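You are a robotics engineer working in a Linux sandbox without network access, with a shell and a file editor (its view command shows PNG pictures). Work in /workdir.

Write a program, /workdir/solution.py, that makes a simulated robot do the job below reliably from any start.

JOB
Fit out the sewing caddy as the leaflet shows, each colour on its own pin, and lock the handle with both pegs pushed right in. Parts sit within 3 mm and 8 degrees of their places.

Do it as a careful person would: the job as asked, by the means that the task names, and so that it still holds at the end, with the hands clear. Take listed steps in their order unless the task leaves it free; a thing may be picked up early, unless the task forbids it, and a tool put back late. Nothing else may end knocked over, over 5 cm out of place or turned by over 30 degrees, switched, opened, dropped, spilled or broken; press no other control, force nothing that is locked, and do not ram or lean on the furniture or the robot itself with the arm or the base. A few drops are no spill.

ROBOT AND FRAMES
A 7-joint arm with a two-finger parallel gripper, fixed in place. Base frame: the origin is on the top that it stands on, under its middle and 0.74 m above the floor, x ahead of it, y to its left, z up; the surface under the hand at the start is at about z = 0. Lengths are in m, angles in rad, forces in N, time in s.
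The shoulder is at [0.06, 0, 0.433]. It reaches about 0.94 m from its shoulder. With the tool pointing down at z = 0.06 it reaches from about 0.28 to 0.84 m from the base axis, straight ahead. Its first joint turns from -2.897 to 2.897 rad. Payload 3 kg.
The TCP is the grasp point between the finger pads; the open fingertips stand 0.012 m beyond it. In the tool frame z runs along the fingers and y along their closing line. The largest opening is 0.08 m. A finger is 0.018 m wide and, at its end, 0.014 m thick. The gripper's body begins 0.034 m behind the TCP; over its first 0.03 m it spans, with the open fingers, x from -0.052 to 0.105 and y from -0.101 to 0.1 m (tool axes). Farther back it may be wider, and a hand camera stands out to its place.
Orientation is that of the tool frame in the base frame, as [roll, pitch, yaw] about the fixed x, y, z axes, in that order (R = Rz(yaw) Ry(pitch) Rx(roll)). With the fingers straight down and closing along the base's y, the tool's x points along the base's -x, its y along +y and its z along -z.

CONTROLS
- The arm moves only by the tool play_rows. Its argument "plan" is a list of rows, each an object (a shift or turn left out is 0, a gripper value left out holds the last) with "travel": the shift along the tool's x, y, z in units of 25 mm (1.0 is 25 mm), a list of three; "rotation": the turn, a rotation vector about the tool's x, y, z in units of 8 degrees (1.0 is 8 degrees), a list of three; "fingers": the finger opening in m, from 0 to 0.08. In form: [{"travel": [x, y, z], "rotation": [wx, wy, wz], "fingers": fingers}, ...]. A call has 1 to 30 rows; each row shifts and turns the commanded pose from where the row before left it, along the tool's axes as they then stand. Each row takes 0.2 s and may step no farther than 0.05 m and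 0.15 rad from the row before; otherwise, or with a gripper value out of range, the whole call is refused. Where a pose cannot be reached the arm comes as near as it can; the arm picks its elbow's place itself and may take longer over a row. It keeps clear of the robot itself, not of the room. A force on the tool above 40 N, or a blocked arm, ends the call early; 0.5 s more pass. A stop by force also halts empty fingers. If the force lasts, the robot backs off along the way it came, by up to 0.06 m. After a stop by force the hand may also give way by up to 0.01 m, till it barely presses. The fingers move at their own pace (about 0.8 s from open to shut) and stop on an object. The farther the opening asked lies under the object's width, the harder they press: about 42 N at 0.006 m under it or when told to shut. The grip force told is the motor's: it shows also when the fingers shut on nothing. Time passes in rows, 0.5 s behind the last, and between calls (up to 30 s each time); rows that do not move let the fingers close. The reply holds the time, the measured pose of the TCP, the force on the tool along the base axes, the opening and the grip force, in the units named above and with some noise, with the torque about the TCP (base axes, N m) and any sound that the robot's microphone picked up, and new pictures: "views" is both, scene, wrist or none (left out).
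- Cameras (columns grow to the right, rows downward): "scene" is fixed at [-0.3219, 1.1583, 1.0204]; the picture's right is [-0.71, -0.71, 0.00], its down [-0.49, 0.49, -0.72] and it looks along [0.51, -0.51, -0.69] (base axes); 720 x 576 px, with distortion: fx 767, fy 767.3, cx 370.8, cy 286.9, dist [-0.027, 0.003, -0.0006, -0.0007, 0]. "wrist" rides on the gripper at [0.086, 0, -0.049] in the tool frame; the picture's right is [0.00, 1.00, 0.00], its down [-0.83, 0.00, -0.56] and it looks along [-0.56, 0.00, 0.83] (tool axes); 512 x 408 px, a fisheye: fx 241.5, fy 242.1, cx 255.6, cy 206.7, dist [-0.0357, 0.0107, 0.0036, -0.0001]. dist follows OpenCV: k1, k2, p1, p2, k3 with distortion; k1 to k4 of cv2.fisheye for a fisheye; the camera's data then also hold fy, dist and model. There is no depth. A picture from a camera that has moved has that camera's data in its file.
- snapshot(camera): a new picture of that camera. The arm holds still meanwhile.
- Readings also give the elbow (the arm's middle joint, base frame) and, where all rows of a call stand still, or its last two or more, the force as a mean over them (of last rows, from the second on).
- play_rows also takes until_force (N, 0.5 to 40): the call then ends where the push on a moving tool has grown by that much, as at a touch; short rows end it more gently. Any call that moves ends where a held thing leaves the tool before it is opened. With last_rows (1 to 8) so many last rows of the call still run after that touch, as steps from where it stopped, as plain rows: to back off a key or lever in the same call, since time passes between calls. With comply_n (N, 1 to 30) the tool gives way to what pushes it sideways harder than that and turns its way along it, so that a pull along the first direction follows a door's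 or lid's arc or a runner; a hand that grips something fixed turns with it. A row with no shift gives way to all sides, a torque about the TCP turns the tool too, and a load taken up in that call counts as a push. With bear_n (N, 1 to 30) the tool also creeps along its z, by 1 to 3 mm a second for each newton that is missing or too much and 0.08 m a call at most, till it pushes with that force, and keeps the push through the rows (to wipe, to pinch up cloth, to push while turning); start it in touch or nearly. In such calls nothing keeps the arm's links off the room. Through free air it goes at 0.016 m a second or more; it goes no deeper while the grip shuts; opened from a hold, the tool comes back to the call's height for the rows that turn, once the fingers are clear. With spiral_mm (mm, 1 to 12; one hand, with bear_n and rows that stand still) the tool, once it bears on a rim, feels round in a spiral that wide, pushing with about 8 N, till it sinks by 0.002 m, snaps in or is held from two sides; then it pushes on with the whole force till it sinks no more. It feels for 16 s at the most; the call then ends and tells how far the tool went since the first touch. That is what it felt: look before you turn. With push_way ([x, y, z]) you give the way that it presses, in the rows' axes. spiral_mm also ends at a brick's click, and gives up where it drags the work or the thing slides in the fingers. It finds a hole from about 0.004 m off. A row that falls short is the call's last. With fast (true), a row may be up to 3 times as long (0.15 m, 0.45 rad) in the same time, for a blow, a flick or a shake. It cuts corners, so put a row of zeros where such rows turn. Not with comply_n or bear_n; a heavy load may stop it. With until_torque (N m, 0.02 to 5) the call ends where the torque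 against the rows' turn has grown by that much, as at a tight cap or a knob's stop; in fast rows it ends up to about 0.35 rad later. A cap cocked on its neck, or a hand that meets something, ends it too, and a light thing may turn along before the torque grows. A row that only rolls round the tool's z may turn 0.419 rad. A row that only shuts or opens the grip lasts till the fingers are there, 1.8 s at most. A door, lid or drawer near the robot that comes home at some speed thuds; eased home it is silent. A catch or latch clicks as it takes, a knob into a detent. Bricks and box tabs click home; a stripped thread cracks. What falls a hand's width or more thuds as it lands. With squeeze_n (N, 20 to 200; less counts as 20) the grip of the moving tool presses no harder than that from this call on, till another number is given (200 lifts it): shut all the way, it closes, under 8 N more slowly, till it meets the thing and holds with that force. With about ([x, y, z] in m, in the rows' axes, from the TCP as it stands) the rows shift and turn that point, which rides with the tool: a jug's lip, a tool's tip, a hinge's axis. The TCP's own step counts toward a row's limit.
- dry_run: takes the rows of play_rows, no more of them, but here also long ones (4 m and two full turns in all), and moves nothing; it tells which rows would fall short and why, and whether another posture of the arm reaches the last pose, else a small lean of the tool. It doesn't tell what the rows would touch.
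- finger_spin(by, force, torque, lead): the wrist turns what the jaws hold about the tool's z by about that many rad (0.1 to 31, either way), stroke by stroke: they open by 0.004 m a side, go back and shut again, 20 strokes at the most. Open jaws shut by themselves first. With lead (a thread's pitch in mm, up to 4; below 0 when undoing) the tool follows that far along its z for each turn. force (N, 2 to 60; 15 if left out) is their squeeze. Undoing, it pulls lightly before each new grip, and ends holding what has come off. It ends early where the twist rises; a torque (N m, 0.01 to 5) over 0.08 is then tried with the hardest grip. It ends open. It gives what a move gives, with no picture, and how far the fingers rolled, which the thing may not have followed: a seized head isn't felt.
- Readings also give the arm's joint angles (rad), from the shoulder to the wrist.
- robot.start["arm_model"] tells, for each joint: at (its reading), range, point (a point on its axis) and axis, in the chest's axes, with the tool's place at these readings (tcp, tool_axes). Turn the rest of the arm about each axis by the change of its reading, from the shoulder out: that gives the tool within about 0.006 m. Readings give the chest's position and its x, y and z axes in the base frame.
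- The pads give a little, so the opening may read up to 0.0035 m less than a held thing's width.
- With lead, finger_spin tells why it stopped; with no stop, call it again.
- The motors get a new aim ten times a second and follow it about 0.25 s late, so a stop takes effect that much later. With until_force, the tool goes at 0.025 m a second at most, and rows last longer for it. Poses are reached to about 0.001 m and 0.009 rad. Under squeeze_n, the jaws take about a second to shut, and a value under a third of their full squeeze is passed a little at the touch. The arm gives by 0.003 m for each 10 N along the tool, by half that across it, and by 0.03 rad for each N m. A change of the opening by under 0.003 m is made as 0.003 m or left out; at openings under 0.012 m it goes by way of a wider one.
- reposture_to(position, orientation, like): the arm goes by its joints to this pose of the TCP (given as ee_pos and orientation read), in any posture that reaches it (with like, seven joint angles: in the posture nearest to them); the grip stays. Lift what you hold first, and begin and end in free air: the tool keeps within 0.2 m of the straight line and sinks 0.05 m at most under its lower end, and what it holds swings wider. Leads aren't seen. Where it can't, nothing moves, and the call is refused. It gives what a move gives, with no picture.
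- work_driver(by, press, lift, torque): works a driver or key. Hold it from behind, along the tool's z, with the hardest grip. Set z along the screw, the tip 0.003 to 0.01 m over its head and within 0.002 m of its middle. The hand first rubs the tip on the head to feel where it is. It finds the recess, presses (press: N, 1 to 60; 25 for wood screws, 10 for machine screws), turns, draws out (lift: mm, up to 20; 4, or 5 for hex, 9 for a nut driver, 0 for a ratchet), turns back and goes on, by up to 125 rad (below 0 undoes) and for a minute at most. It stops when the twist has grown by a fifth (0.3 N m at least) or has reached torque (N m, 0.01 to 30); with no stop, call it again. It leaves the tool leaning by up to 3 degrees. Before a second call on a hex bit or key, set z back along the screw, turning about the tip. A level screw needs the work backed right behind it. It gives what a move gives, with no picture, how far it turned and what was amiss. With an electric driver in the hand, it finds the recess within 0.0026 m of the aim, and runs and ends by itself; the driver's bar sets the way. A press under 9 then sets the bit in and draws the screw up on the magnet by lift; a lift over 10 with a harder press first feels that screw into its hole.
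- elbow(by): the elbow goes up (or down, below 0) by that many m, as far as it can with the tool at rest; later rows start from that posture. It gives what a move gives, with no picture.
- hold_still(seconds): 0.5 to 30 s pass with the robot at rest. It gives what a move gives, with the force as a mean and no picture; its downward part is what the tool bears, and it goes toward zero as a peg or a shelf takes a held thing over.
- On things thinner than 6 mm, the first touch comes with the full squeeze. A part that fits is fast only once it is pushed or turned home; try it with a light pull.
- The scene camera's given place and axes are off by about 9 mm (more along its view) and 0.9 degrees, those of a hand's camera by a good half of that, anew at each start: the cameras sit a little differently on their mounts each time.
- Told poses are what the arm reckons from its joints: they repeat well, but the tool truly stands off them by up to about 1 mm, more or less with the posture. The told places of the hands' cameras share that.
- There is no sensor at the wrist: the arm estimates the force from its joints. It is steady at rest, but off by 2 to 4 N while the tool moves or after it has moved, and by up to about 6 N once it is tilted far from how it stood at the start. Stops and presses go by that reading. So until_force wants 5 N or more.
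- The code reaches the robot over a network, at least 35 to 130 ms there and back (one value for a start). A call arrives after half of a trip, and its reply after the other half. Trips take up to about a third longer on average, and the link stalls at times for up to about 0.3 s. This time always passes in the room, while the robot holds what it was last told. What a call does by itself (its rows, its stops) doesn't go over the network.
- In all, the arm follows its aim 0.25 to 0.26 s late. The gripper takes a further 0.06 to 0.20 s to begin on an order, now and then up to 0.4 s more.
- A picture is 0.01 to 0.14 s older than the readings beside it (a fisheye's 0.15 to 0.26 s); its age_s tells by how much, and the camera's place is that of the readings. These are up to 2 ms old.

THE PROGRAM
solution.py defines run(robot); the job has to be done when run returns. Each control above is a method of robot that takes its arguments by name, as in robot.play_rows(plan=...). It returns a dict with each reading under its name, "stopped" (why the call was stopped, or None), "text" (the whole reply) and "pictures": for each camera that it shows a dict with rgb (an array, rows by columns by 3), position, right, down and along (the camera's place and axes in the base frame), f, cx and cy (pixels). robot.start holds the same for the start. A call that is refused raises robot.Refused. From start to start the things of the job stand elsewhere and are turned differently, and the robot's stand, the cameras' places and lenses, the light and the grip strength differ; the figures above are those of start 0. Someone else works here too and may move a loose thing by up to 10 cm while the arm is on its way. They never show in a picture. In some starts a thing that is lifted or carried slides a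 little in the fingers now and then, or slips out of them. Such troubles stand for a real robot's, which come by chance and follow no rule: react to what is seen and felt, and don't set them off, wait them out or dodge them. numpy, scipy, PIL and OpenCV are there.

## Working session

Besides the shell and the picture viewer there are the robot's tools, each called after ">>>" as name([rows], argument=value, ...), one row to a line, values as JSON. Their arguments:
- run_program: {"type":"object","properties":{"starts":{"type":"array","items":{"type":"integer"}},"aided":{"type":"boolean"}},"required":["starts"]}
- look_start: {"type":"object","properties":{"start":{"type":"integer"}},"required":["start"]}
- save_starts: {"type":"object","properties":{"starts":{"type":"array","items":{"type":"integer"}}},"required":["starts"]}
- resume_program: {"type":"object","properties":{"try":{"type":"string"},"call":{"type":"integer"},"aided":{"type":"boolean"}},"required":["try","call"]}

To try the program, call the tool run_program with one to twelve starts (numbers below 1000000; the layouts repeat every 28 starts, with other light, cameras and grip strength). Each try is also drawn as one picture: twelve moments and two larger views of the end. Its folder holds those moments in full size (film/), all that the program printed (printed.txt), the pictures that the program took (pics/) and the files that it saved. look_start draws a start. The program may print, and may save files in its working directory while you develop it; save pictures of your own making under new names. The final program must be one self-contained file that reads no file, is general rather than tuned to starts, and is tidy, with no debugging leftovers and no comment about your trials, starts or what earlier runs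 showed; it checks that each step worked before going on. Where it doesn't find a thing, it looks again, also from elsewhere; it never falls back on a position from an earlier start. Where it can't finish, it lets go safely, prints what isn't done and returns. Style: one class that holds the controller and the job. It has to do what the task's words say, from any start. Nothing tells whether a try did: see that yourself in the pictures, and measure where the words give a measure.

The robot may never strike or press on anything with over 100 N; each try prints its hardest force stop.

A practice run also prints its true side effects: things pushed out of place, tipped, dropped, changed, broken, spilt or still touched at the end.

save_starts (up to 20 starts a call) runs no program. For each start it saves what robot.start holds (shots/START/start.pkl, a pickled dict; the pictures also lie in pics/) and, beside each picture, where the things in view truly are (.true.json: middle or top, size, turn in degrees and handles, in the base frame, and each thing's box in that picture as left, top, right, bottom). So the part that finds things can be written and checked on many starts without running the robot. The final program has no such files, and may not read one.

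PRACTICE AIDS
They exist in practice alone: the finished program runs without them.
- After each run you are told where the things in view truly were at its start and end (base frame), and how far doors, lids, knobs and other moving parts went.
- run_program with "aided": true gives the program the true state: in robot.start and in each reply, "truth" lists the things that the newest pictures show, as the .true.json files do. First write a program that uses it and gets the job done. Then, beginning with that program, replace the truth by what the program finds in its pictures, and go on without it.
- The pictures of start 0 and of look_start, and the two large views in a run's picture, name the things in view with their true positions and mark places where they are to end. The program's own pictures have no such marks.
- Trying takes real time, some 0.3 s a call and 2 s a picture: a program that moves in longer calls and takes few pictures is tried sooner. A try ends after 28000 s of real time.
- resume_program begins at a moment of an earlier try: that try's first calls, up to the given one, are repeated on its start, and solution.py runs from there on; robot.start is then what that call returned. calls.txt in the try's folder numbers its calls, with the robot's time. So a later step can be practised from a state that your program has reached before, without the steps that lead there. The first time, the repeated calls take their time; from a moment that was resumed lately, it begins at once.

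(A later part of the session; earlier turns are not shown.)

>>> run_program(starts=[228,229,230,232,234,235,236,238,239,240], aided=true)

```text
start 228: the program ran to its end; ended at 1555 s after 607 calls; force stops 0; side effects: none; picture: runs/029_start228/film.png
truly, at the start (base frame, m): sewing caddy middle [0.278, 0.5, 0.042], turned -90.0 degrees; long divider middle [0.433, 0.5, 0.027], turned -90.0 degrees; cross divider middle [0.373, 0.775, 0.027], turned 0.0 degrees; cross divider middle [0.373, 0.715, 0.027], turned 0.0 degrees; red cotton reel middle [0.337, 0.22, 0.035], turned 27.0 degrees; orange cotton reel middle [0.075, 0.283, 0.026], turned 78.0 degrees; yellow cotton reel middle [0.438, 0.225, 0.035], turned -90.0 degrees; green cotton reel middle [0.363, 0.29, 0.035], turned -90.0 degrees; blue cotton reel middle [0.361, 0.161, 0.035], turned 135.0 degrees; purple cotton reel middle [0.416, 0.305, 0.035], turned 7.0 degrees; wound bobbin middle [0.262, 0.238, 0.015], turned 13.0 degrees; pincushion middle [0.213, 0.185, 0.038], turned -90.0 degrees; needle case middle [0.428, 0.16, 0.046], turned -90.0 degrees; steel thimble middle [0.384, 0.213, 0.021], turned -34.0 degrees; carrying handle middle [0.328, 0.838, 0.072], turned 0.0 degrees; locking peg middle [0.19, 0.755, 0.018], turned 12.0 degrees
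truly, at the end (base frame, m): sewing caddy middle [0.278, 0.5, 0.042], turned -90.0 degrees; long divider middle [0.278, 0.501, 0.047], turned -90.0 degrees; cross divider middle [0.279, 0.543, 0.047], turned 180.0 degrees; cross divider middle [0.278, 0.459, 0.047], turned 180.0 degrees; red cotton reel middle [0.321, 0.603, 0.055], turned -169.0 degrees; orange cotton reel middle [0.322, 0.565, 0.055], turned 79.0 degrees; yellow cotton reel middle [0.322, 0.519, 0.055], turned -45.0 degrees; green cotton reel middle [0.322, 0.481, 0.055], turned -31.0 degrees; blue cotton reel middle [0.321, 0.436, 0.055], turned 14.0 degrees; purple cotton reel middle [0.321, 0.398, 0.055], turned 81.0 degrees; wound bobbin middle [0.236, 0.417, 0.065], turned -2.0 degrees; pincushion middle [0.236, 0.584, 0.058], turned 90.0 degrees; needle case middle [0.236, 0.519, 0.066], turned 106.0 degrees; steel thimble middle [0.237, 0.48, 0.067], turned 8.0 degrees; carrying handle middle [0.278, 0.5, 0.088], turned -90.0 degrees; locking peg middle [0.278, 0.648, 0.045], turned 90.0 degrees
Trying again: the thimble is not where it had been.
The caddy is fitted out and its handle locked.

start 229: the program ran to its end; ended at 1819 s after 682 calls; force stops 0; side effects: none; picture: runs/029_start229/film.png
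truly, at the start (base frame, m): sewing caddy middle [0.5, -0.228, 0.042], turned 180.0 degrees; long divider middle [0.5, -0.383, 0.027], turned 180.0 degrees; cross divider middle [0.775, -0.323, 0.027], turned -90.0 degrees; cross divider middle [0.715, -0.323, 0.027], turned -90.0 degrees; red cotton reel middle [0.225, -0.313, 0.035], turned 180.0 degrees; orange cotton reel middle [0.301, -0.287, 0.035], turned 100.0 degrees; yellow cotton reel middle [0.253, -0.386, 0.035], turned 131.0 degrees; green cotton reel middle [0.414, -0.032, 0.026], turned 60.0 degrees; blue cotton reel middle [0.212, -0.262, 0.035], turned 0.0 degrees; purple cotton reel middle [0.342, -0.366, 0.035], turned -166.0 degrees; wound bobbin middle [0.17, -0.249, 0.015], turned -82.0 degrees; pincushion middle [0.185, -0.163, 0.038], turned 180.0 degrees; needle case middle [0.145, -0.349, 0.046], turned 23.0 degrees; steel thimble middle [0.113, -0.254, 0.01], turned 86.0 degrees; carrying handle middle [0.838, -0.278, 0.072], turned -90.0 degrees; locking peg middle [0.722, -0.111, 0.018], turned 8.0 degrees
truly, at the end (base frame, m): sewing caddy middle [0.499, -0.228, 0.042], turned -180.0 degrees; long divider middle [0.499, -0.228, 0.047], turned -180.0 degrees; cross divider middle [0.542, -0.229, 0.047], turned 90.0 degrees; cross divider middle [0.458, -0.229, 0.047], turned -90.0 degrees; red cotton reel middle [0.601, -0.271, 0.055], turned -149.0 degrees; orange cotton reel middle [0.563, -0.271, 0.055], turned -178.0 degrees; yellow cotton reel middle [0.519, -0.271, 0.055], turned -154.0 degrees; green cotton reel middle [0.481, -0.271, 0.055], turned 180.0 degrees; blue cotton reel middle [0.436, -0.271, 0.055], turned 76.0 degrees; purple cotton reel middle [0.397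, -0.271, 0.055], turned -167.0 degrees; wound bobbin middle [0.417, -0.186, 0.066], turned -7.0 degrees; pincushion middle [0.582, -0.186, 0.058], turned -75.0 degrees; needle case middle [0.518, -0.186, 0.066], turned -6.0 degrees; steel thimble middle [0.479, -0.186, 0.067], turned 179.0 degrees; carrying handle middle [0.499, -0.228, 0.088], turned 0.0 degrees; locking peg middle [0.647, -0.228, 0.045], turned 0.0 degrees
Trying again: the orange reel slipped out of the fingers.
Trying again: the thimble slipped out of the fingers.
Trying again: the arm was held up.
Trying again: the peg is not where it had been.
The caddy is fitted out and its handle locked.

start 230: the program ran to its end; ended at 2145 s after 853 calls; force stops 0; side effects: none; picture: runs/029_start230/film.png
truly, at the start (base frame, m): sewing caddy middle [0.534, -0.201, 0.038], turned 87.0 degrees; long divider middle [0.5, -0.383, 0.027], turned 180.0 degrees; cross divider middle [0.775, -0.323, 0.027], turned -90.0 degrees; cross divider middle [0.715, -0.323, 0.027], turned -90.0 degrees; red cotton reel middle [0.225, -0.313, 0.035], turned 180.0 degrees; orange cotton reel middle [0.275, -0.313, 0.035], turned 135.0 degrees; yellow cotton reel middle [0.211, -0.383, 0.035], turned 154.0 degrees; green cotton reel middle [0.354, -0.017, 0.026], turned 34.0 degrees; blue cotton reel middle [0.225, -0.238, 0.035], turned 180.0 degrees; purple cotton reel middle [0.279, -0.206, 0.035], turned -175.0 degrees; wound bobbin middle [0.179, -0.281, 0.015], turned 125.0 degrees; pincushion middle [0.185, -0.163, 0.038], turned 180.0 degrees; needle case middle [0.1, -0.286, 0.011], turned 95.0 degrees; steel thimble middle [0.179, -0.326, 0.021], turned 83.0 degrees; carrying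 handle middle [0.838, -0.278, 0.072], turned -90.0 degrees; locking peg middle [0.721, -0.164, 0.026], turned 0.0 degrees
truly, at the end (base frame, m): sewing caddy middle [0.534, -0.199, 0.038], turned 87.0 degrees; long divider middle [0.5, -0.369, 0.026], turned 180.0 degrees; cross divider middle [0.532, -0.24, 0.045], turned -3.0 degrees; cross divider middle [0.536, -0.157, 0.041], turned -3.0 degrees; red cotton reel middle [0.487, -0.299, 0.055], turned 147.0 degrees; orange cotton reel middle [0.488, -0.261, 0.053], turned 56.0 degrees; yellow cotton reel middle [0.491, -0.215, 0.052], turned -74.0 degrees; green cotton reel middle [0.492, -0.177, 0.05], turned -59.0 degrees; blue cotton reel middle [0.495, -0.133, 0.048], turned 145.0 degrees; purple cotton reel middle [0.497, -0.095, 0.047], turned 138.0 degrees; wound bobbin middle [0.581, -0.117, 0.058], turned 175.0 degrees; pincushion middle [0.573, -0.283, 0.057], turned 177.0 degrees; needle case middle [0.576, -0.218, 0.063], turned -63.0 degrees; steel thimble middle [0.577, -0.178, 0.062], turned 33.0 degrees; carrying handle middle [0.3, -0.403, 0.072], turned -120.0 degrees; locking peg middle [0.722, -0.164, 0.026], turned -1.0 degrees
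Trying again: the long divider slipped out of the fingers.
Trying again: the cross divider is not where it had been.
Trying again: the cross divider did not come between the fingers.
Trying again: the cross divider did not come between the fingers.
Trying again: the needle case slipped out of the fingers.
Trying again: the needle case does not go in.
Trying again: the bobbin is not where it had been.
Trying again: the long divider did not come between the fingers.
Trying again: the long divider did not come between the fingers.
Trying again: the long divider did not come between the fingers.
Trying again: the long divider did not come between the fingers.
Trying again: the long divider did not come between the fingers.
Trying again: the long divider did not come between the fingers.
Trying again: the long divider did not come between the fingers.
Trying again: the long divider did not come between the fingers.
Trying again: the long divider did not come between the fingers.
Giving up: no attempt is left.
Not fitted: long divider, handle, peg, peg.

start 232: the program ran to its end; ended at 2032 s after 801 calls; force stops 0; side effects: none; picture: runs/029_start232/film.png
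truly, at the start (base frame, m): sewing caddy middle [0.5, -0.228, 0.042], turned 180.0 degrees; long divider middle [0.5, -0.383, 0.027], turned 180.0 degrees; cross divider middle [0.775, -0.323, 0.027], turned -90.0 degrees; cross divider middle [0.715, -0.323, 0.027], turned -90.0 degrees; red cotton reel middle [0.107, -0.256, 0.015], turned 89.0 degrees; orange cotton reel middle [0.307, -0.176, 0.035], turned 9.0 degrees; yellow cotton reel middle [0.247, -0.356, 0.035], turned -84.0 degrees; green cotton reel middle [0.304, -0.335, 0.035], turned 153.0 degrees; blue cotton reel middle [0.239, -0.269, 0.035], turned -99.0 degrees; purple cotton reel middle [0.29, -0.388, 0.035], turned 180.0 degrees; wound bobbin middle [0.184, -0.259, 0.015], turned -165.0 degrees; pincushion middle [0.185, -0.163, 0.038], turned 180.0 degrees; needle case middle [0.165, -0.33, 0.046], turned -27.0 degrees; steel thimble middle [0.169, -0.22, 0.021], turned 4.0 degrees; carrying handle middle [0.838, -0.278, 0.072], turned -90.0 degrees; locking peg middle [0.737, -0.113, 0.018], turned 17.0 degrees
truly, at the end (base frame, m): sewing caddy middle [0.501, -0.228, 0.042], turned -180.0 degrees; long divider middle [0.502, -0.228, 0.047], turned 180.0 degrees; cross divider middle [0.544, -0.229, 0.047], turned 90.0 degrees; cross divider middle [0.46, -0.228, 0.047], turned -90.0 degrees; red cotton reel middle [0.603, -0.271, 0.055], turned 96.0 degrees; orange cotton reel middle [0.565, -0.272, 0.055], turned -141.0 degrees; yellow cotton reel middle [0.521, -0.271, 0.055], turned -10.0 degrees; green cotton reel middle [0.483, -0.272, 0.055], turned -132.0 degrees; blue cotton reel middle [0.438, -0.272, 0.055], turned -10.0 degrees; purple cotton reel middle [0.399,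 -0.272, 0.055], turned -119.0 degrees; wound bobbin middle [0.419, -0.187, 0.065], turned 75.0 degrees; pincushion middle [0.583, -0.187, 0.058], turned -75.0 degrees; needle case middle [0.52, -0.187, 0.066], turned 92.0 degrees; steel thimble middle [0.481, -0.187, 0.067], turned 96.0 degrees; carrying handle middle [0.501, -0.228, 0.088], turned 0.0 degrees; locking peg middle [0.649, -0.228, 0.045], turned 0.0 degrees
Trying again: the purple reel slipped out of the fingers.
Trying again: the thimble is not where it had been.
Trying again: the peg slipped out of the fingers.
Trying again: the caddy was not where it had been.
Trying again: the caddy was not where it had been.
The caddy is fitted out and its handle locked.

start 234: the program ran to its end; ended at 1772 s after 660 calls; force stops 0; side effects: none; picture: runs/029_start234/film.png
truly, at the start (base frame, m): sewing caddy middle [0.5, -0.228, 0.042], turned 180.0 degrees; long divider middle [0.5, -0.383, 0.027], turned 180.0 degrees; cross divider middle [0.775, -0.323, 0.027], turned -90.0 degrees; cross divider middle [0.715, -0.323, 0.027], turned -90.0 degrees; red cotton reel middle [0.225, -0.313, 0.035], turned 180.0 degrees; orange cotton reel middle [0.365, -0.073, 0.015], turned 175.0 degrees; yellow cotton reel middle [0.194, -0.372, 0.035], turned 158.0 degrees; green cotton reel middle [0.282, -0.338, 0.035], turned 163.0 degrees; blue cotton reel middle [0.252, -0.254, 0.035], turned 17.0 degrees; purple cotton reel middle [0.308, -0.215, 0.035], turned -62.0 degrees; wound bobbin middle [0.19, -0.222, 0.015], turned -106.0 degrees; pincushion middle [0.185, -0.163, 0.038], turned 180.0 degrees; needle case middle [0.097, -0.351, 0.011], turned 89.0 degrees; steel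 thimble middle [0.237, -0.366, 0.021], turned -93.0 degrees; carrying handle middle [0.838, -0.278, 0.072], turned -90.0 degrees; locking peg middle [0.737, -0.126, 0.018], turned -105.0 degrees
truly, at the end (base frame, m): sewing caddy middle [0.502, -0.228, 0.042], turned 180.0 degrees; long divider middle [0.502, -0.228, 0.047], turned 180.0 degrees; cross divider middle [0.544, -0.228, 0.047], turned 90.0 degrees; cross divider middle [0.46, -0.228, 0.047], turned -90.0 degrees; red cotton reel middle [0.604, -0.271, 0.055], turned 135.0 degrees; orange cotton reel middle [0.566, -0.271, 0.055], turned -56.0 degrees; yellow cotton reel middle [0.522, -0.271, 0.055], turned -172.0 degrees; green cotton reel middle [0.483, -0.271, 0.055], turned -32.0 degrees; blue cotton reel middle [0.438, -0.271, 0.055], turned -133.0 degrees; purple cotton reel middle [0.4, -0.271, 0.055], turned 133.0 degrees; wound bobbin middle [0.419, -0.186, 0.065], turned -91.0 degrees; pincushion middle [0.584, -0.186, 0.058], turned -75.0 degrees; needle case middle [0.52, -0.186, 0.066], turned 138.0 degrees; steel thimble middle [0.482, -0.186, 0.067], turned 29.0 degrees; carrying handle middle [0.502, -0.228, 0.088], turned 0.0 degrees; locking peg middle [0.649, -0.228, 0.045], turned 0.0 degrees
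Trying again: the cross divider slipped out of the fingers.
Trying again: the orange reel slipped out of the fingers.
Trying again: the orange reel is not in its seat.
The caddy is fitted out and its handle locked.

start 235: the program ran to its end; ended at 1026 s after 322 calls; force stops 0; side effects: pressed on wall hall with the arm or base; picture: runs/029_start235/film.png
truly, at the start (base frame, m): sewing caddy middle [0.275, 0.488, 0.042], turned 90.0 degrees; long divider middle [0.433, 0.5, 0.027], turned -90.0 degrees; cross divider middle [0.373, 0.775, 0.027], turned 0.0 degrees; cross divider middle [0.373, 0.715, 0.027], turned 0.0 degrees; red cotton reel middle [0.343, 0.241, 0.035], turned -42.0 degrees; orange cotton reel middle [0.427, 0.288, 0.035], turned -49.0 degrees; yellow cotton reel middle [0.438, 0.225, 0.035], turned -90.0 degrees; green cotton reel middle [0.432, 0.339, 0.035], turned -167.0 degrees; blue cotton reel middle [0.284, 0.252, 0.035], turned 125.0 degrees; purple cotton reel middle [0.166, 0.289, 0.035], turned -121.0 degrees; wound bobbin middle [0.31, 0.176, 0.015], turned 177.0 degrees; pincushion middle [0.213, 0.185, 0.038], turned -90.0 degrees; needle case middle [0.428, 0.16, 0.046], turned -90.0 degrees; steel thimble middle [0.365, 0.116, 0.01], turned 9.0 degrees; carrying handle middle [0.328, 0.838, 0.072], turned 0.0 degrees; locking peg middle [0.182, 0.733, 0.018], turned 123.0 degrees
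truly, at the end (base frame, m): sewing caddy middle [0.275, 0.488, 0.042], turned 90.0 degrees; long divider middle [0.275, 0.488, 0.047], turned -90.0 degrees; cross divider middle [0.275, 0.446, 0.047], turned 0.0 degrees; cross divider middle [0.275, 0.53, 0.047], turned 0.0 degrees; red cotton reel middle [0.233, 0.386, 0.055], turned 108.0 degrees; orange cotton reel middle [0.233, 0.424, 0.055], turned -4.0 degrees; yellow cotton reel middle [0.233, 0.469, 0.055], turned -101.0 degrees; green cotton reel middle [0.232, 0.507, 0.055], turned -106.0 degrees; blue cotton reel middle [0.232, 0.552, 0.055], turned 169.0 degrees; purple cotton reel middle [0.232, 0.59, 0.055], turned 43.0 degrees; wound bobbin middle [0.31, 0.176, 0.015], turned 177.0 degrees; pincushion middle [0.319, 0.405, 0.058], turned -180.0 degrees; steel thimble middle [0.371, 0.281, 0.021], turned 106.0 degrees; carrying handle middle [0.454, 0.561, 0.072], turned -90.0 degrees; locking peg middle [0.182, 0.734, 0.018], turned 123.0 degrees; locking peg middle [0.104, 0.394, 0.009], turned -72.0 degrees
Trying again: the arm was held up.
Trying again: the arm was held up.
Trying again: the arm was held up.
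Trying again: the arm was held up.
Trying again: the arm was held up.
Trying again: the arm was held up.
Trying again: the arm was held up.
Trying again: the arm was held up.
Trying again: the arm was held up.
Giving up: no attempt is left.
Not fitted: thimble, needle case, bobbin, handle, peg, peg.

start 236: the program did not end by itself; ended at 468 s after 159 calls; force stops 0; side effects: caddy long is still touched; picture: runs/029_start236/film.png
truly, at the start (base frame, m): sewing caddy middle [0.25, 0.555, 0.042], turned -166.0 degrees; long divider middle [0.433, 0.5, 0.027], turned -90.0 degrees; cross divider middle [0.373, 0.775, 0.027], turned 0.0 degrees; cross divider middle [0.373, 0.715, 0.027], turned 0.0 degrees; red cotton reel middle [0.341, 0.219, 0.035], turned 88.0 degrees; orange cotton reel middle [0.21, 0.314, 0.035], turned -81.0 degrees; yellow cotton reel middle [0.418, 0.242, 0.035], turned 18.0 degrees; green cotton reel middle [0.366, 0.337, 0.035], turned -121.0 degrees; blue cotton reel middle [0.288, 0.225, 0.035], turned -90.0 degrees; purple cotton reel middle [0.297, 0.298, 0.035], turned 70.0 degrees; wound bobbin middle [0.293, 0.16, 0.015], turned -90.0 degrees; pincushion middle [0.213, 0.185, 0.038], turned -90.0 degrees; needle case middle [0.401, 0.195, 0.046], turned -6.0 degrees; steel thimble middle [0.336, 0.099, 0.012], turned -170.0 degrees; carrying handle middle [0.328, 0.838, 0.072], turned 0.0 degrees; locking peg middle [0.214, 0.722, 0.026], turned 90.0 degrees
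truly, at the end (base frame, m): sewing caddy middle [0.25, 0.555, 0.042], turned -166.0 degrees; long divider middle [0.265, 0.558, 0.098], turned -166.0 degrees; cross divider middle [0.373, 0.775, 0.027], turned 0.0 degrees; cross divider middle [0.373, 0.715, 0.027], turned 0.0 degrees; red cotton reel middle [0.341, 0.219, 0.035], turned 88.0 degrees; orange cotton reel middle [0.21, 0.314, 0.035], turned -81.0 degrees; yellow cotton reel middle [0.418, 0.242, 0.035], turned 18.0 degrees; green cotton reel middle [0.366, 0.337, 0.035], turned -121.0 degrees; blue cotton reel middle [0.288, 0.225, 0.035], turned -90.0 degrees; purple cotton reel middle [0.297, 0.298, 0.035], turned 70.0 degrees; wound bobbin middle [0.293, 0.16, 0.015], turned -90.0 degrees; pincushion middle [0.213, 0.185, 0.038], turned -90.0 degrees; needle case middle [0.401, 0.195, 0.046], turned -6.0 degrees; carrying handle middle [0.328, 0.838, 0.072], turned 0.0 degrees; locking peg middle [0.214, 0.722, 0.026], turned 89.0 degrees; locking peg middle [0.13, 0.359, 0.009], turned -23.0 degrees

start 238: the program ran to its end; ended at 3639 s after 1416 calls; force stops 0; side effects: none; picture: runs/029_start238/film.png
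truly, at the start (base frame, m): sewing caddy middle [0.497, -0.19, 0.042], turned -148.0 degrees; long divider middle [0.499, -0.377, 0.027], turned 180.0 degrees; cross divider middle [0.774, -0.317, 0.027], turned -90.0 degrees; cross divider middle [0.714, -0.317, 0.027], turned -90.0 degrees; red cotton reel middle [0.252, -0.325, 0.035], turned 44.0 degrees; orange cotton reel middle [0.273, -0.391, 0.035], turned 167.0 degrees; yellow cotton reel middle [0.224, -0.382, 0.035], turned 180.0 degrees; green cotton reel middle [0.282, -0.071, 0.014], turned 180.0 degrees; blue cotton reel middle [0.228, -0.269, 0.035], turned -54.0 degrees; purple cotton reel middle [0.327, -0.381, 0.035], turned -55.0 degrees; wound bobbin middle [0.22, -0.221, 0.015], turned -15.0 degrees; pincushion middle [0.185, -0.157, 0.038], turned 180.0 degrees; needle case middle [0.175, -0.343, 0.046], turned 11.0 degrees; steel thimble middle [0.159, -0.302, 0.021], turned 180.0 degrees; carrying handle middle [0.837, -0.272, 0.072], turned -90.0 degrees; locking peg middle [0.721, -0.157, 0.026], turned 0.0 degrees
truly, at the end (base frame, m): sewing caddy middle [0.498, -0.189, 0.042], turned -148.0 degrees; long divider middle [0.497, -0.189, 0.047], turned -148.0 degrees; cross divider middle [0.533, -0.168, 0.047], turned 122.0 degrees; cross divider middle [0.462, -0.211, 0.047], turned -58.0 degrees; red cotton reel middle [0.607, -0.173, 0.055], turned -118.0 degrees; orange cotton reel middle [0.575, -0.193, 0.055], turned -116.0 degrees; yellow cotton reel middle [0.536, -0.216, 0.055], turned 108.0 degrees; green cotton reel middle [0.504, -0.236, 0.055], turned 43.0 degrees; blue cotton reel middle [0.466, -0.259, 0.055], turned 52.0 degrees; purple cotton reel middle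 [0.434, -0.279, 0.055], turned 52.0 degrees; wound bobbin middle [0.405, -0.197, 0.065], turned -58.0 degrees; pincushion middle [0.546, -0.111, 0.058], turned -59.0 degrees; needle case middle [0.491, -0.144, 0.066], turned -136.0 degrees; steel thimble middle [0.458, -0.165, 0.067], turned 107.0 degrees; carrying handle middle [0.497, -0.189, 0.088], turned 32.0 degrees; locking peg middle [0.721, -0.157, 0.026], turned -1.0 degrees
Trying again: the peg cannot be got at.
Trying again: the peg is not to be seen.
Trying again: the peg is not to be seen.
Trying again: the peg is not where it had been.
Trying again: the peg is not where it had been.
Trying again: the peg did not come between the fingers.
Trying again: the peg is not where it had been.
Trying again: the peg is not to be seen.
Trying again: the peg is not where it had been.
Trying again: the peg is not to be seen.
Giving up: no attempt is left.
Not fitted: peg.

start 239: the program ran to its end; ended at 1636 s after 632 calls; force stops 0; side effects: none; picture: runs/029_start239/film.png
truly, at the start (base frame, m): sewing caddy middle [0.465, -0.192, 0.042], turned -69.0 degrees; long divider middle [0.5, -0.383, 0.027], turned 180.0 degrees; cross divider middle [0.775, -0.323, 0.027], turned -90.0 degrees; cross divider middle [0.715, -0.323, 0.027], turned -90.0 degrees; red cotton reel middle [0.225, -0.313, 0.035], turned 180.0 degrees; orange cotton reel middle [0.29, -0.225, 0.035], turned 3.0 degrees; yellow cotton reel middle [0.225, -0.388, 0.035], turned 180.0 degrees; green cotton reel middle [0.293, -0.341, 0.035], turned -152.0 degrees; blue cotton reel middle [0.234, -0.254, 0.035], turned -54.0 degrees; purple cotton reel middle [0.302, -0.399, 0.035], turned -95.0 degrees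; pincushion middle [0.185, -0.163, 0.038], turned 180.0 degrees; needle case middle [0.124, -0.393, 0.037], turned 80.0 degrees; steel thimble middle [0.16, -0.308, 0.021], turned 180.0 degrees; carrying handle middle [0.838, -0.278, 0.072], turned -90.0 degrees; locking peg middle [0.721, -0.164, 0.026], turned 0.0 degrees; locking peg middle [0.278, -0.164, 0.026], turned 180.0 degrees
truly, at the end (base frame, m): sewing caddy middle [0.467, -0.186, 0.038], turned -71.0 degrees; long divider middle [0.467, -0.186, 0.043], turned -71.0 degrees; cross divider middle [0.454, -0.146, 0.041], turned -161.0 degrees; cross divider middle [0.48, -0.226, 0.045], turned 19.0 degrees; red cotton reel middle [0.475, -0.075, 0.047], turned 109.0 degrees; orange cotton reel middle [0.488, -0.112, 0.048], turned -18.0 degrees; yellow cotton reel middle [0.501, -0.154, 0.05], turned 96.0 degrees; green cotton reel middle [0.514, -0.189, 0.052], turned -150.0 degrees; blue cotton reel middle [0.528, -0.232, 0.053], turned 132.0 degrees; purple cotton reel middle [0.54, -0.268, 0.055], turned -60.0 degrees; wound bobbin middle [0.454, -0.277, 0.064], turned -33.0 degrees; pincushion middle [0.4, -0.12, 0.05], turned -55.0 degrees; needle case middle [0.422, -0.182, 0.061], turned 23.0 degrees; steel thimble middle [0.433, -0.218, 0.063], turned 5.0 degrees; carrying handle middle [0.467, -0.185, 0.084], turned 108.0 degrees; locking peg middle [0.514, -0.327, 0.046], turned -72.0 degrees
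Trying again: the bobbin sits badly in the fingers.
The caddy is fitted out and its handle locked.

start 240: the program ran to its end; ended at 1610 s after 635 calls; force stops 0; side effects: none; picture: runs/029_start240/film.png
truly, at the start (base frame, m): sewing caddy middle [0.278, 0.5, 0.042], turned -90.0 degrees; long divider middle [0.433, 0.5, 0.027], turned -90.0 degrees; cross divider middle [0.373, 0.775, 0.027], turned 0.0 degrees; cross divider middle [0.373, 0.715, 0.027], turned 0.0 degrees; red cotton reel middle [0.363, 0.225, 0.035], turned -90.0 degrees; orange cotton reel middle [0.31, 0.313, 0.035], turned 76.0 degrees; yellow cotton reel middle [0.438, 0.225, 0.035], turned -90.0 degrees; green cotton reel middle [0.117, 0.392, 0.014], turned 93.0 degrees; blue cotton reel middle [0.309, 0.242, 0.035], turned 87.0 degrees; purple cotton reel middle [0.43, 0.344, 0.035], turned 109.0 degrees; wound bobbin middle [0.273, 0.163, 0.015], turned -10.0 degrees; pincushion middle [0.213, 0.185, 0.038], turned -90.0 degrees; needle case middle [0.428, 0.16, 0.046], turned -90.0 degrees; steel thimble middle [0.352, 0.182, 0.021], turned 135.0 degrees; carrying handle middle [0.328, 0.838, 0.072], turned 0.0 degrees; locking peg middle [0.146, 0.736, 0.009], turned -87.0 degrees
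truly, at the end (base frame, m): sewing caddy middle [0.278, 0.503, 0.042], turned -90.0 degrees; long divider middle [0.278, 0.503, 0.047], turned -90.0 degrees; cross divider middle [0.278, 0.545, 0.047], turned 0.0 degrees; cross divider middle [0.278, 0.461, 0.047], turned 180.0 degrees; red cotton reel middle [0.321, 0.605, 0.055], turned 167.0 degrees; orange cotton reel middle [0.322, 0.567, 0.055], turned 167.0 degrees; yellow cotton reel middle [0.322, 0.522, 0.055], turned -45.0 degrees; green cotton reel middle [0.321, 0.483, 0.055], turned -124.0 degrees; blue cotton reel middle [0.321, 0.439, 0.055], turned -79.0 degrees; purple cotton reel middle [0.321, 0.401, 0.055], turned 169.0 degrees; wound bobbin middle [0.236, 0.421, 0.065], turned -144.0 degrees; pincushion middle [0.236, 0.585, 0.058], turned 90.0 degrees; needle case middle [0.236, 0.522, 0.066], turned 106.0 degrees; steel thimble middle [0.237, 0.483, 0.067], turned 15.0 degrees; carrying handle middle [0.278, 0.503, 0.088], turned -90.0 degrees; locking peg middle [0.278, 0.65, 0.045], turned 90.0 degrees
The caddy is fitted out and its handle locked.
```

```bash
cd /workdir/runs
ls -l --time-style=full-iso 029_start*/trace.txt | awk '{print $7,$9}'; tail -n 22 029_start236/trace.txt | cut -c1-160; tail -n 3 029_start236/printed.txt; echo; sed -n '/== thimble/,$p' 029_start235/trace.txt | cut -c1-200 | head -40
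```

```text
10:16:18.216451852 029_start228/trace.txt
10:21:14.621276507 029_start229/trace.txt
10:25:06.855634314 029_start230/trace.txt
10:25:04.040601780 029_start232/trace.txt
10:18:50.992970385 029_start234/trace.txt
10:05:09.232508868 029_start235/trace.txt
09:48:45.724894241 029_start236/trace.txt
10:51:38.611831326 029_start238/trace.txt
10:18:16.700968938 029_start239/trace.txt
10:16:17.418131741 029_start240/trace.txt
  take long divider #122 t352 s33
    track long divider  0.60 err[-11.1  -2.9  -1.5] tilt 7/7 dyaw -0.0 s34
    width 5.2 force 36.7
  insert long divider #130 t378 s35
    track caddy  0.60 err[ 0.2  0.7 -0.1] tilt 0/0 dyaw -0.3 s36
    track long divider held 0.62 err[-11.9  -2.3   0.8] tilt 1/0 dyaw -0.5 s37
    track caddy  0.59 err[ 0.1  0.7 -0.1] tilt 0/0 dyaw -0.3 s38
    track long divider held 0.65 err[-12.1  -2.4   1.9] tilt 1/1 dyaw -0.5 s39
      #139 play_rows stopped in row 7: the force on the tool changed by as much as was aske  F [-2.3, -2.0, 2.3]
      #141 play_rows stopped in row 5: the force on the tool changed by as much as was aske  F [-0.7, -1.2, 0.9]
      #143 play_rows stopped in row 6: the force on the tool changed by as much as was aske  F [-1.1, -0.7, 0.8]
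      #145 play_rows stopped in row 9: the force on the tool changed by as much as was aske  F [-0.9, -0.7, 1.6]
    release #145 t427 off [ 0.5 15.1  0.2] F [-0.9, -0.7, 1.6]
    track caddy  0.56 err[-0.1  0.6 -0.1] tilt 0/0 dyaw -0.3 s40
    seat long divider 0.59 [ 2.4 29.1  7.4] err[-16.2  -4.6  -3.1] tilt 7/7 dyaw -0.1 s41
  -> False cpu 19
== long divider #151 t444 s42
  plan long divider cpu 0 cost 0.1 hold [  0.   0.  35. 180.   0.   0.] pick cost 0.1 tilt 7 errand 0.0
  take long divider #151 t444 s43
    track long divider  0.60 err[-16.5  -4.8  -3.1] tilt 7/7 dyaw -0.1 s44
    width 5.2 force 35.5
  insert long divider #159 t468 s45

== thimble #273 t696 s110
  search thimble #273 t696 s111
    found s112 cpu 3
      thimble 0.44 err[ 0.  -0.4 -0.6] tilt 89/92
  plan thimble cpu 1 None
  plan thimble cpu 32 cost 16.4 hold [  7.   0.  17. 180.  50.   0.] pick cost 4.3 tilt 39 errand 10.5
  take thimble #289 t728 s113
      #292 reposture_to the arm was blocked (forearm on something outside); the commanded pose  F [-0.5, 0.1, 1.0]
    FAIL the arm was held up
  recover #292 t768
      #294 play_rows stopped in row 8: the arm was blocked; the commanded pose is now the m  F [-0.9, 0.7, 0.0]
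== thimble #294 t771 s114
  plan thimble cpu 1 None
  plan thimble cpu 33 cost 16.6 hold [  7.   0.  17. 180.  50.   0.] pick cost 4.4 tilt 39 errand 10.5
  take thimble #294 t771 s115
      #296 reposture_to the arm was blocked (forearm on something outside); the commanded pose  F [-0.6, 0.8, 0.2]
    FAIL the arm was held up
  recover #296 t804
== thimble #298 t808 s116
  plan thimble cpu 1 None
  plan thimble cpu 33 cost 17.0 hold [  7.   0.  17. 180.  50.   0.] pick cost 4.7 tilt 39 errand 10.5
  take thimble #298 t808 s117
      #300 reposture_to the arm was blocked (forearm on something outside); the commanded pose  F [-1.1, 0.0, 0.2]
    FAIL the arm was held up
  recover #300 t842
== thimble #300 t842 s118
  plan thimble cpu 1 None
  plan thimble cpu 22 cost 16.8 hold [  7.   0.  17. 180.  50.   0.] pick cost 4.5 tilt 39 errand 10.5
  take thimble #300 t842 s119
      #302 reposture_to the arm was blocked (forearm on something outside); the commanded pose  F [-0.7, -0.3, 1.1]
    FAIL the arm was held up
  recover #302 t875
== thimble #302 t875 s120
  plan thimble cpu 1 None
  plan thimble cpu 27 cost 17.6 hold [  7.   0.  17. 180.  50.   0.] pick cost 5.4 tilt 39 errand 10.5
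  take thimble #302 t875 s121
      #304 reposture_to the arm was blocked (forearm on something outside); the commanded pose  F [-1.0, 0.1, 1.1]
    FAIL the arm was held up
  recover #304 t909
== thimble #304 t909 s122
```

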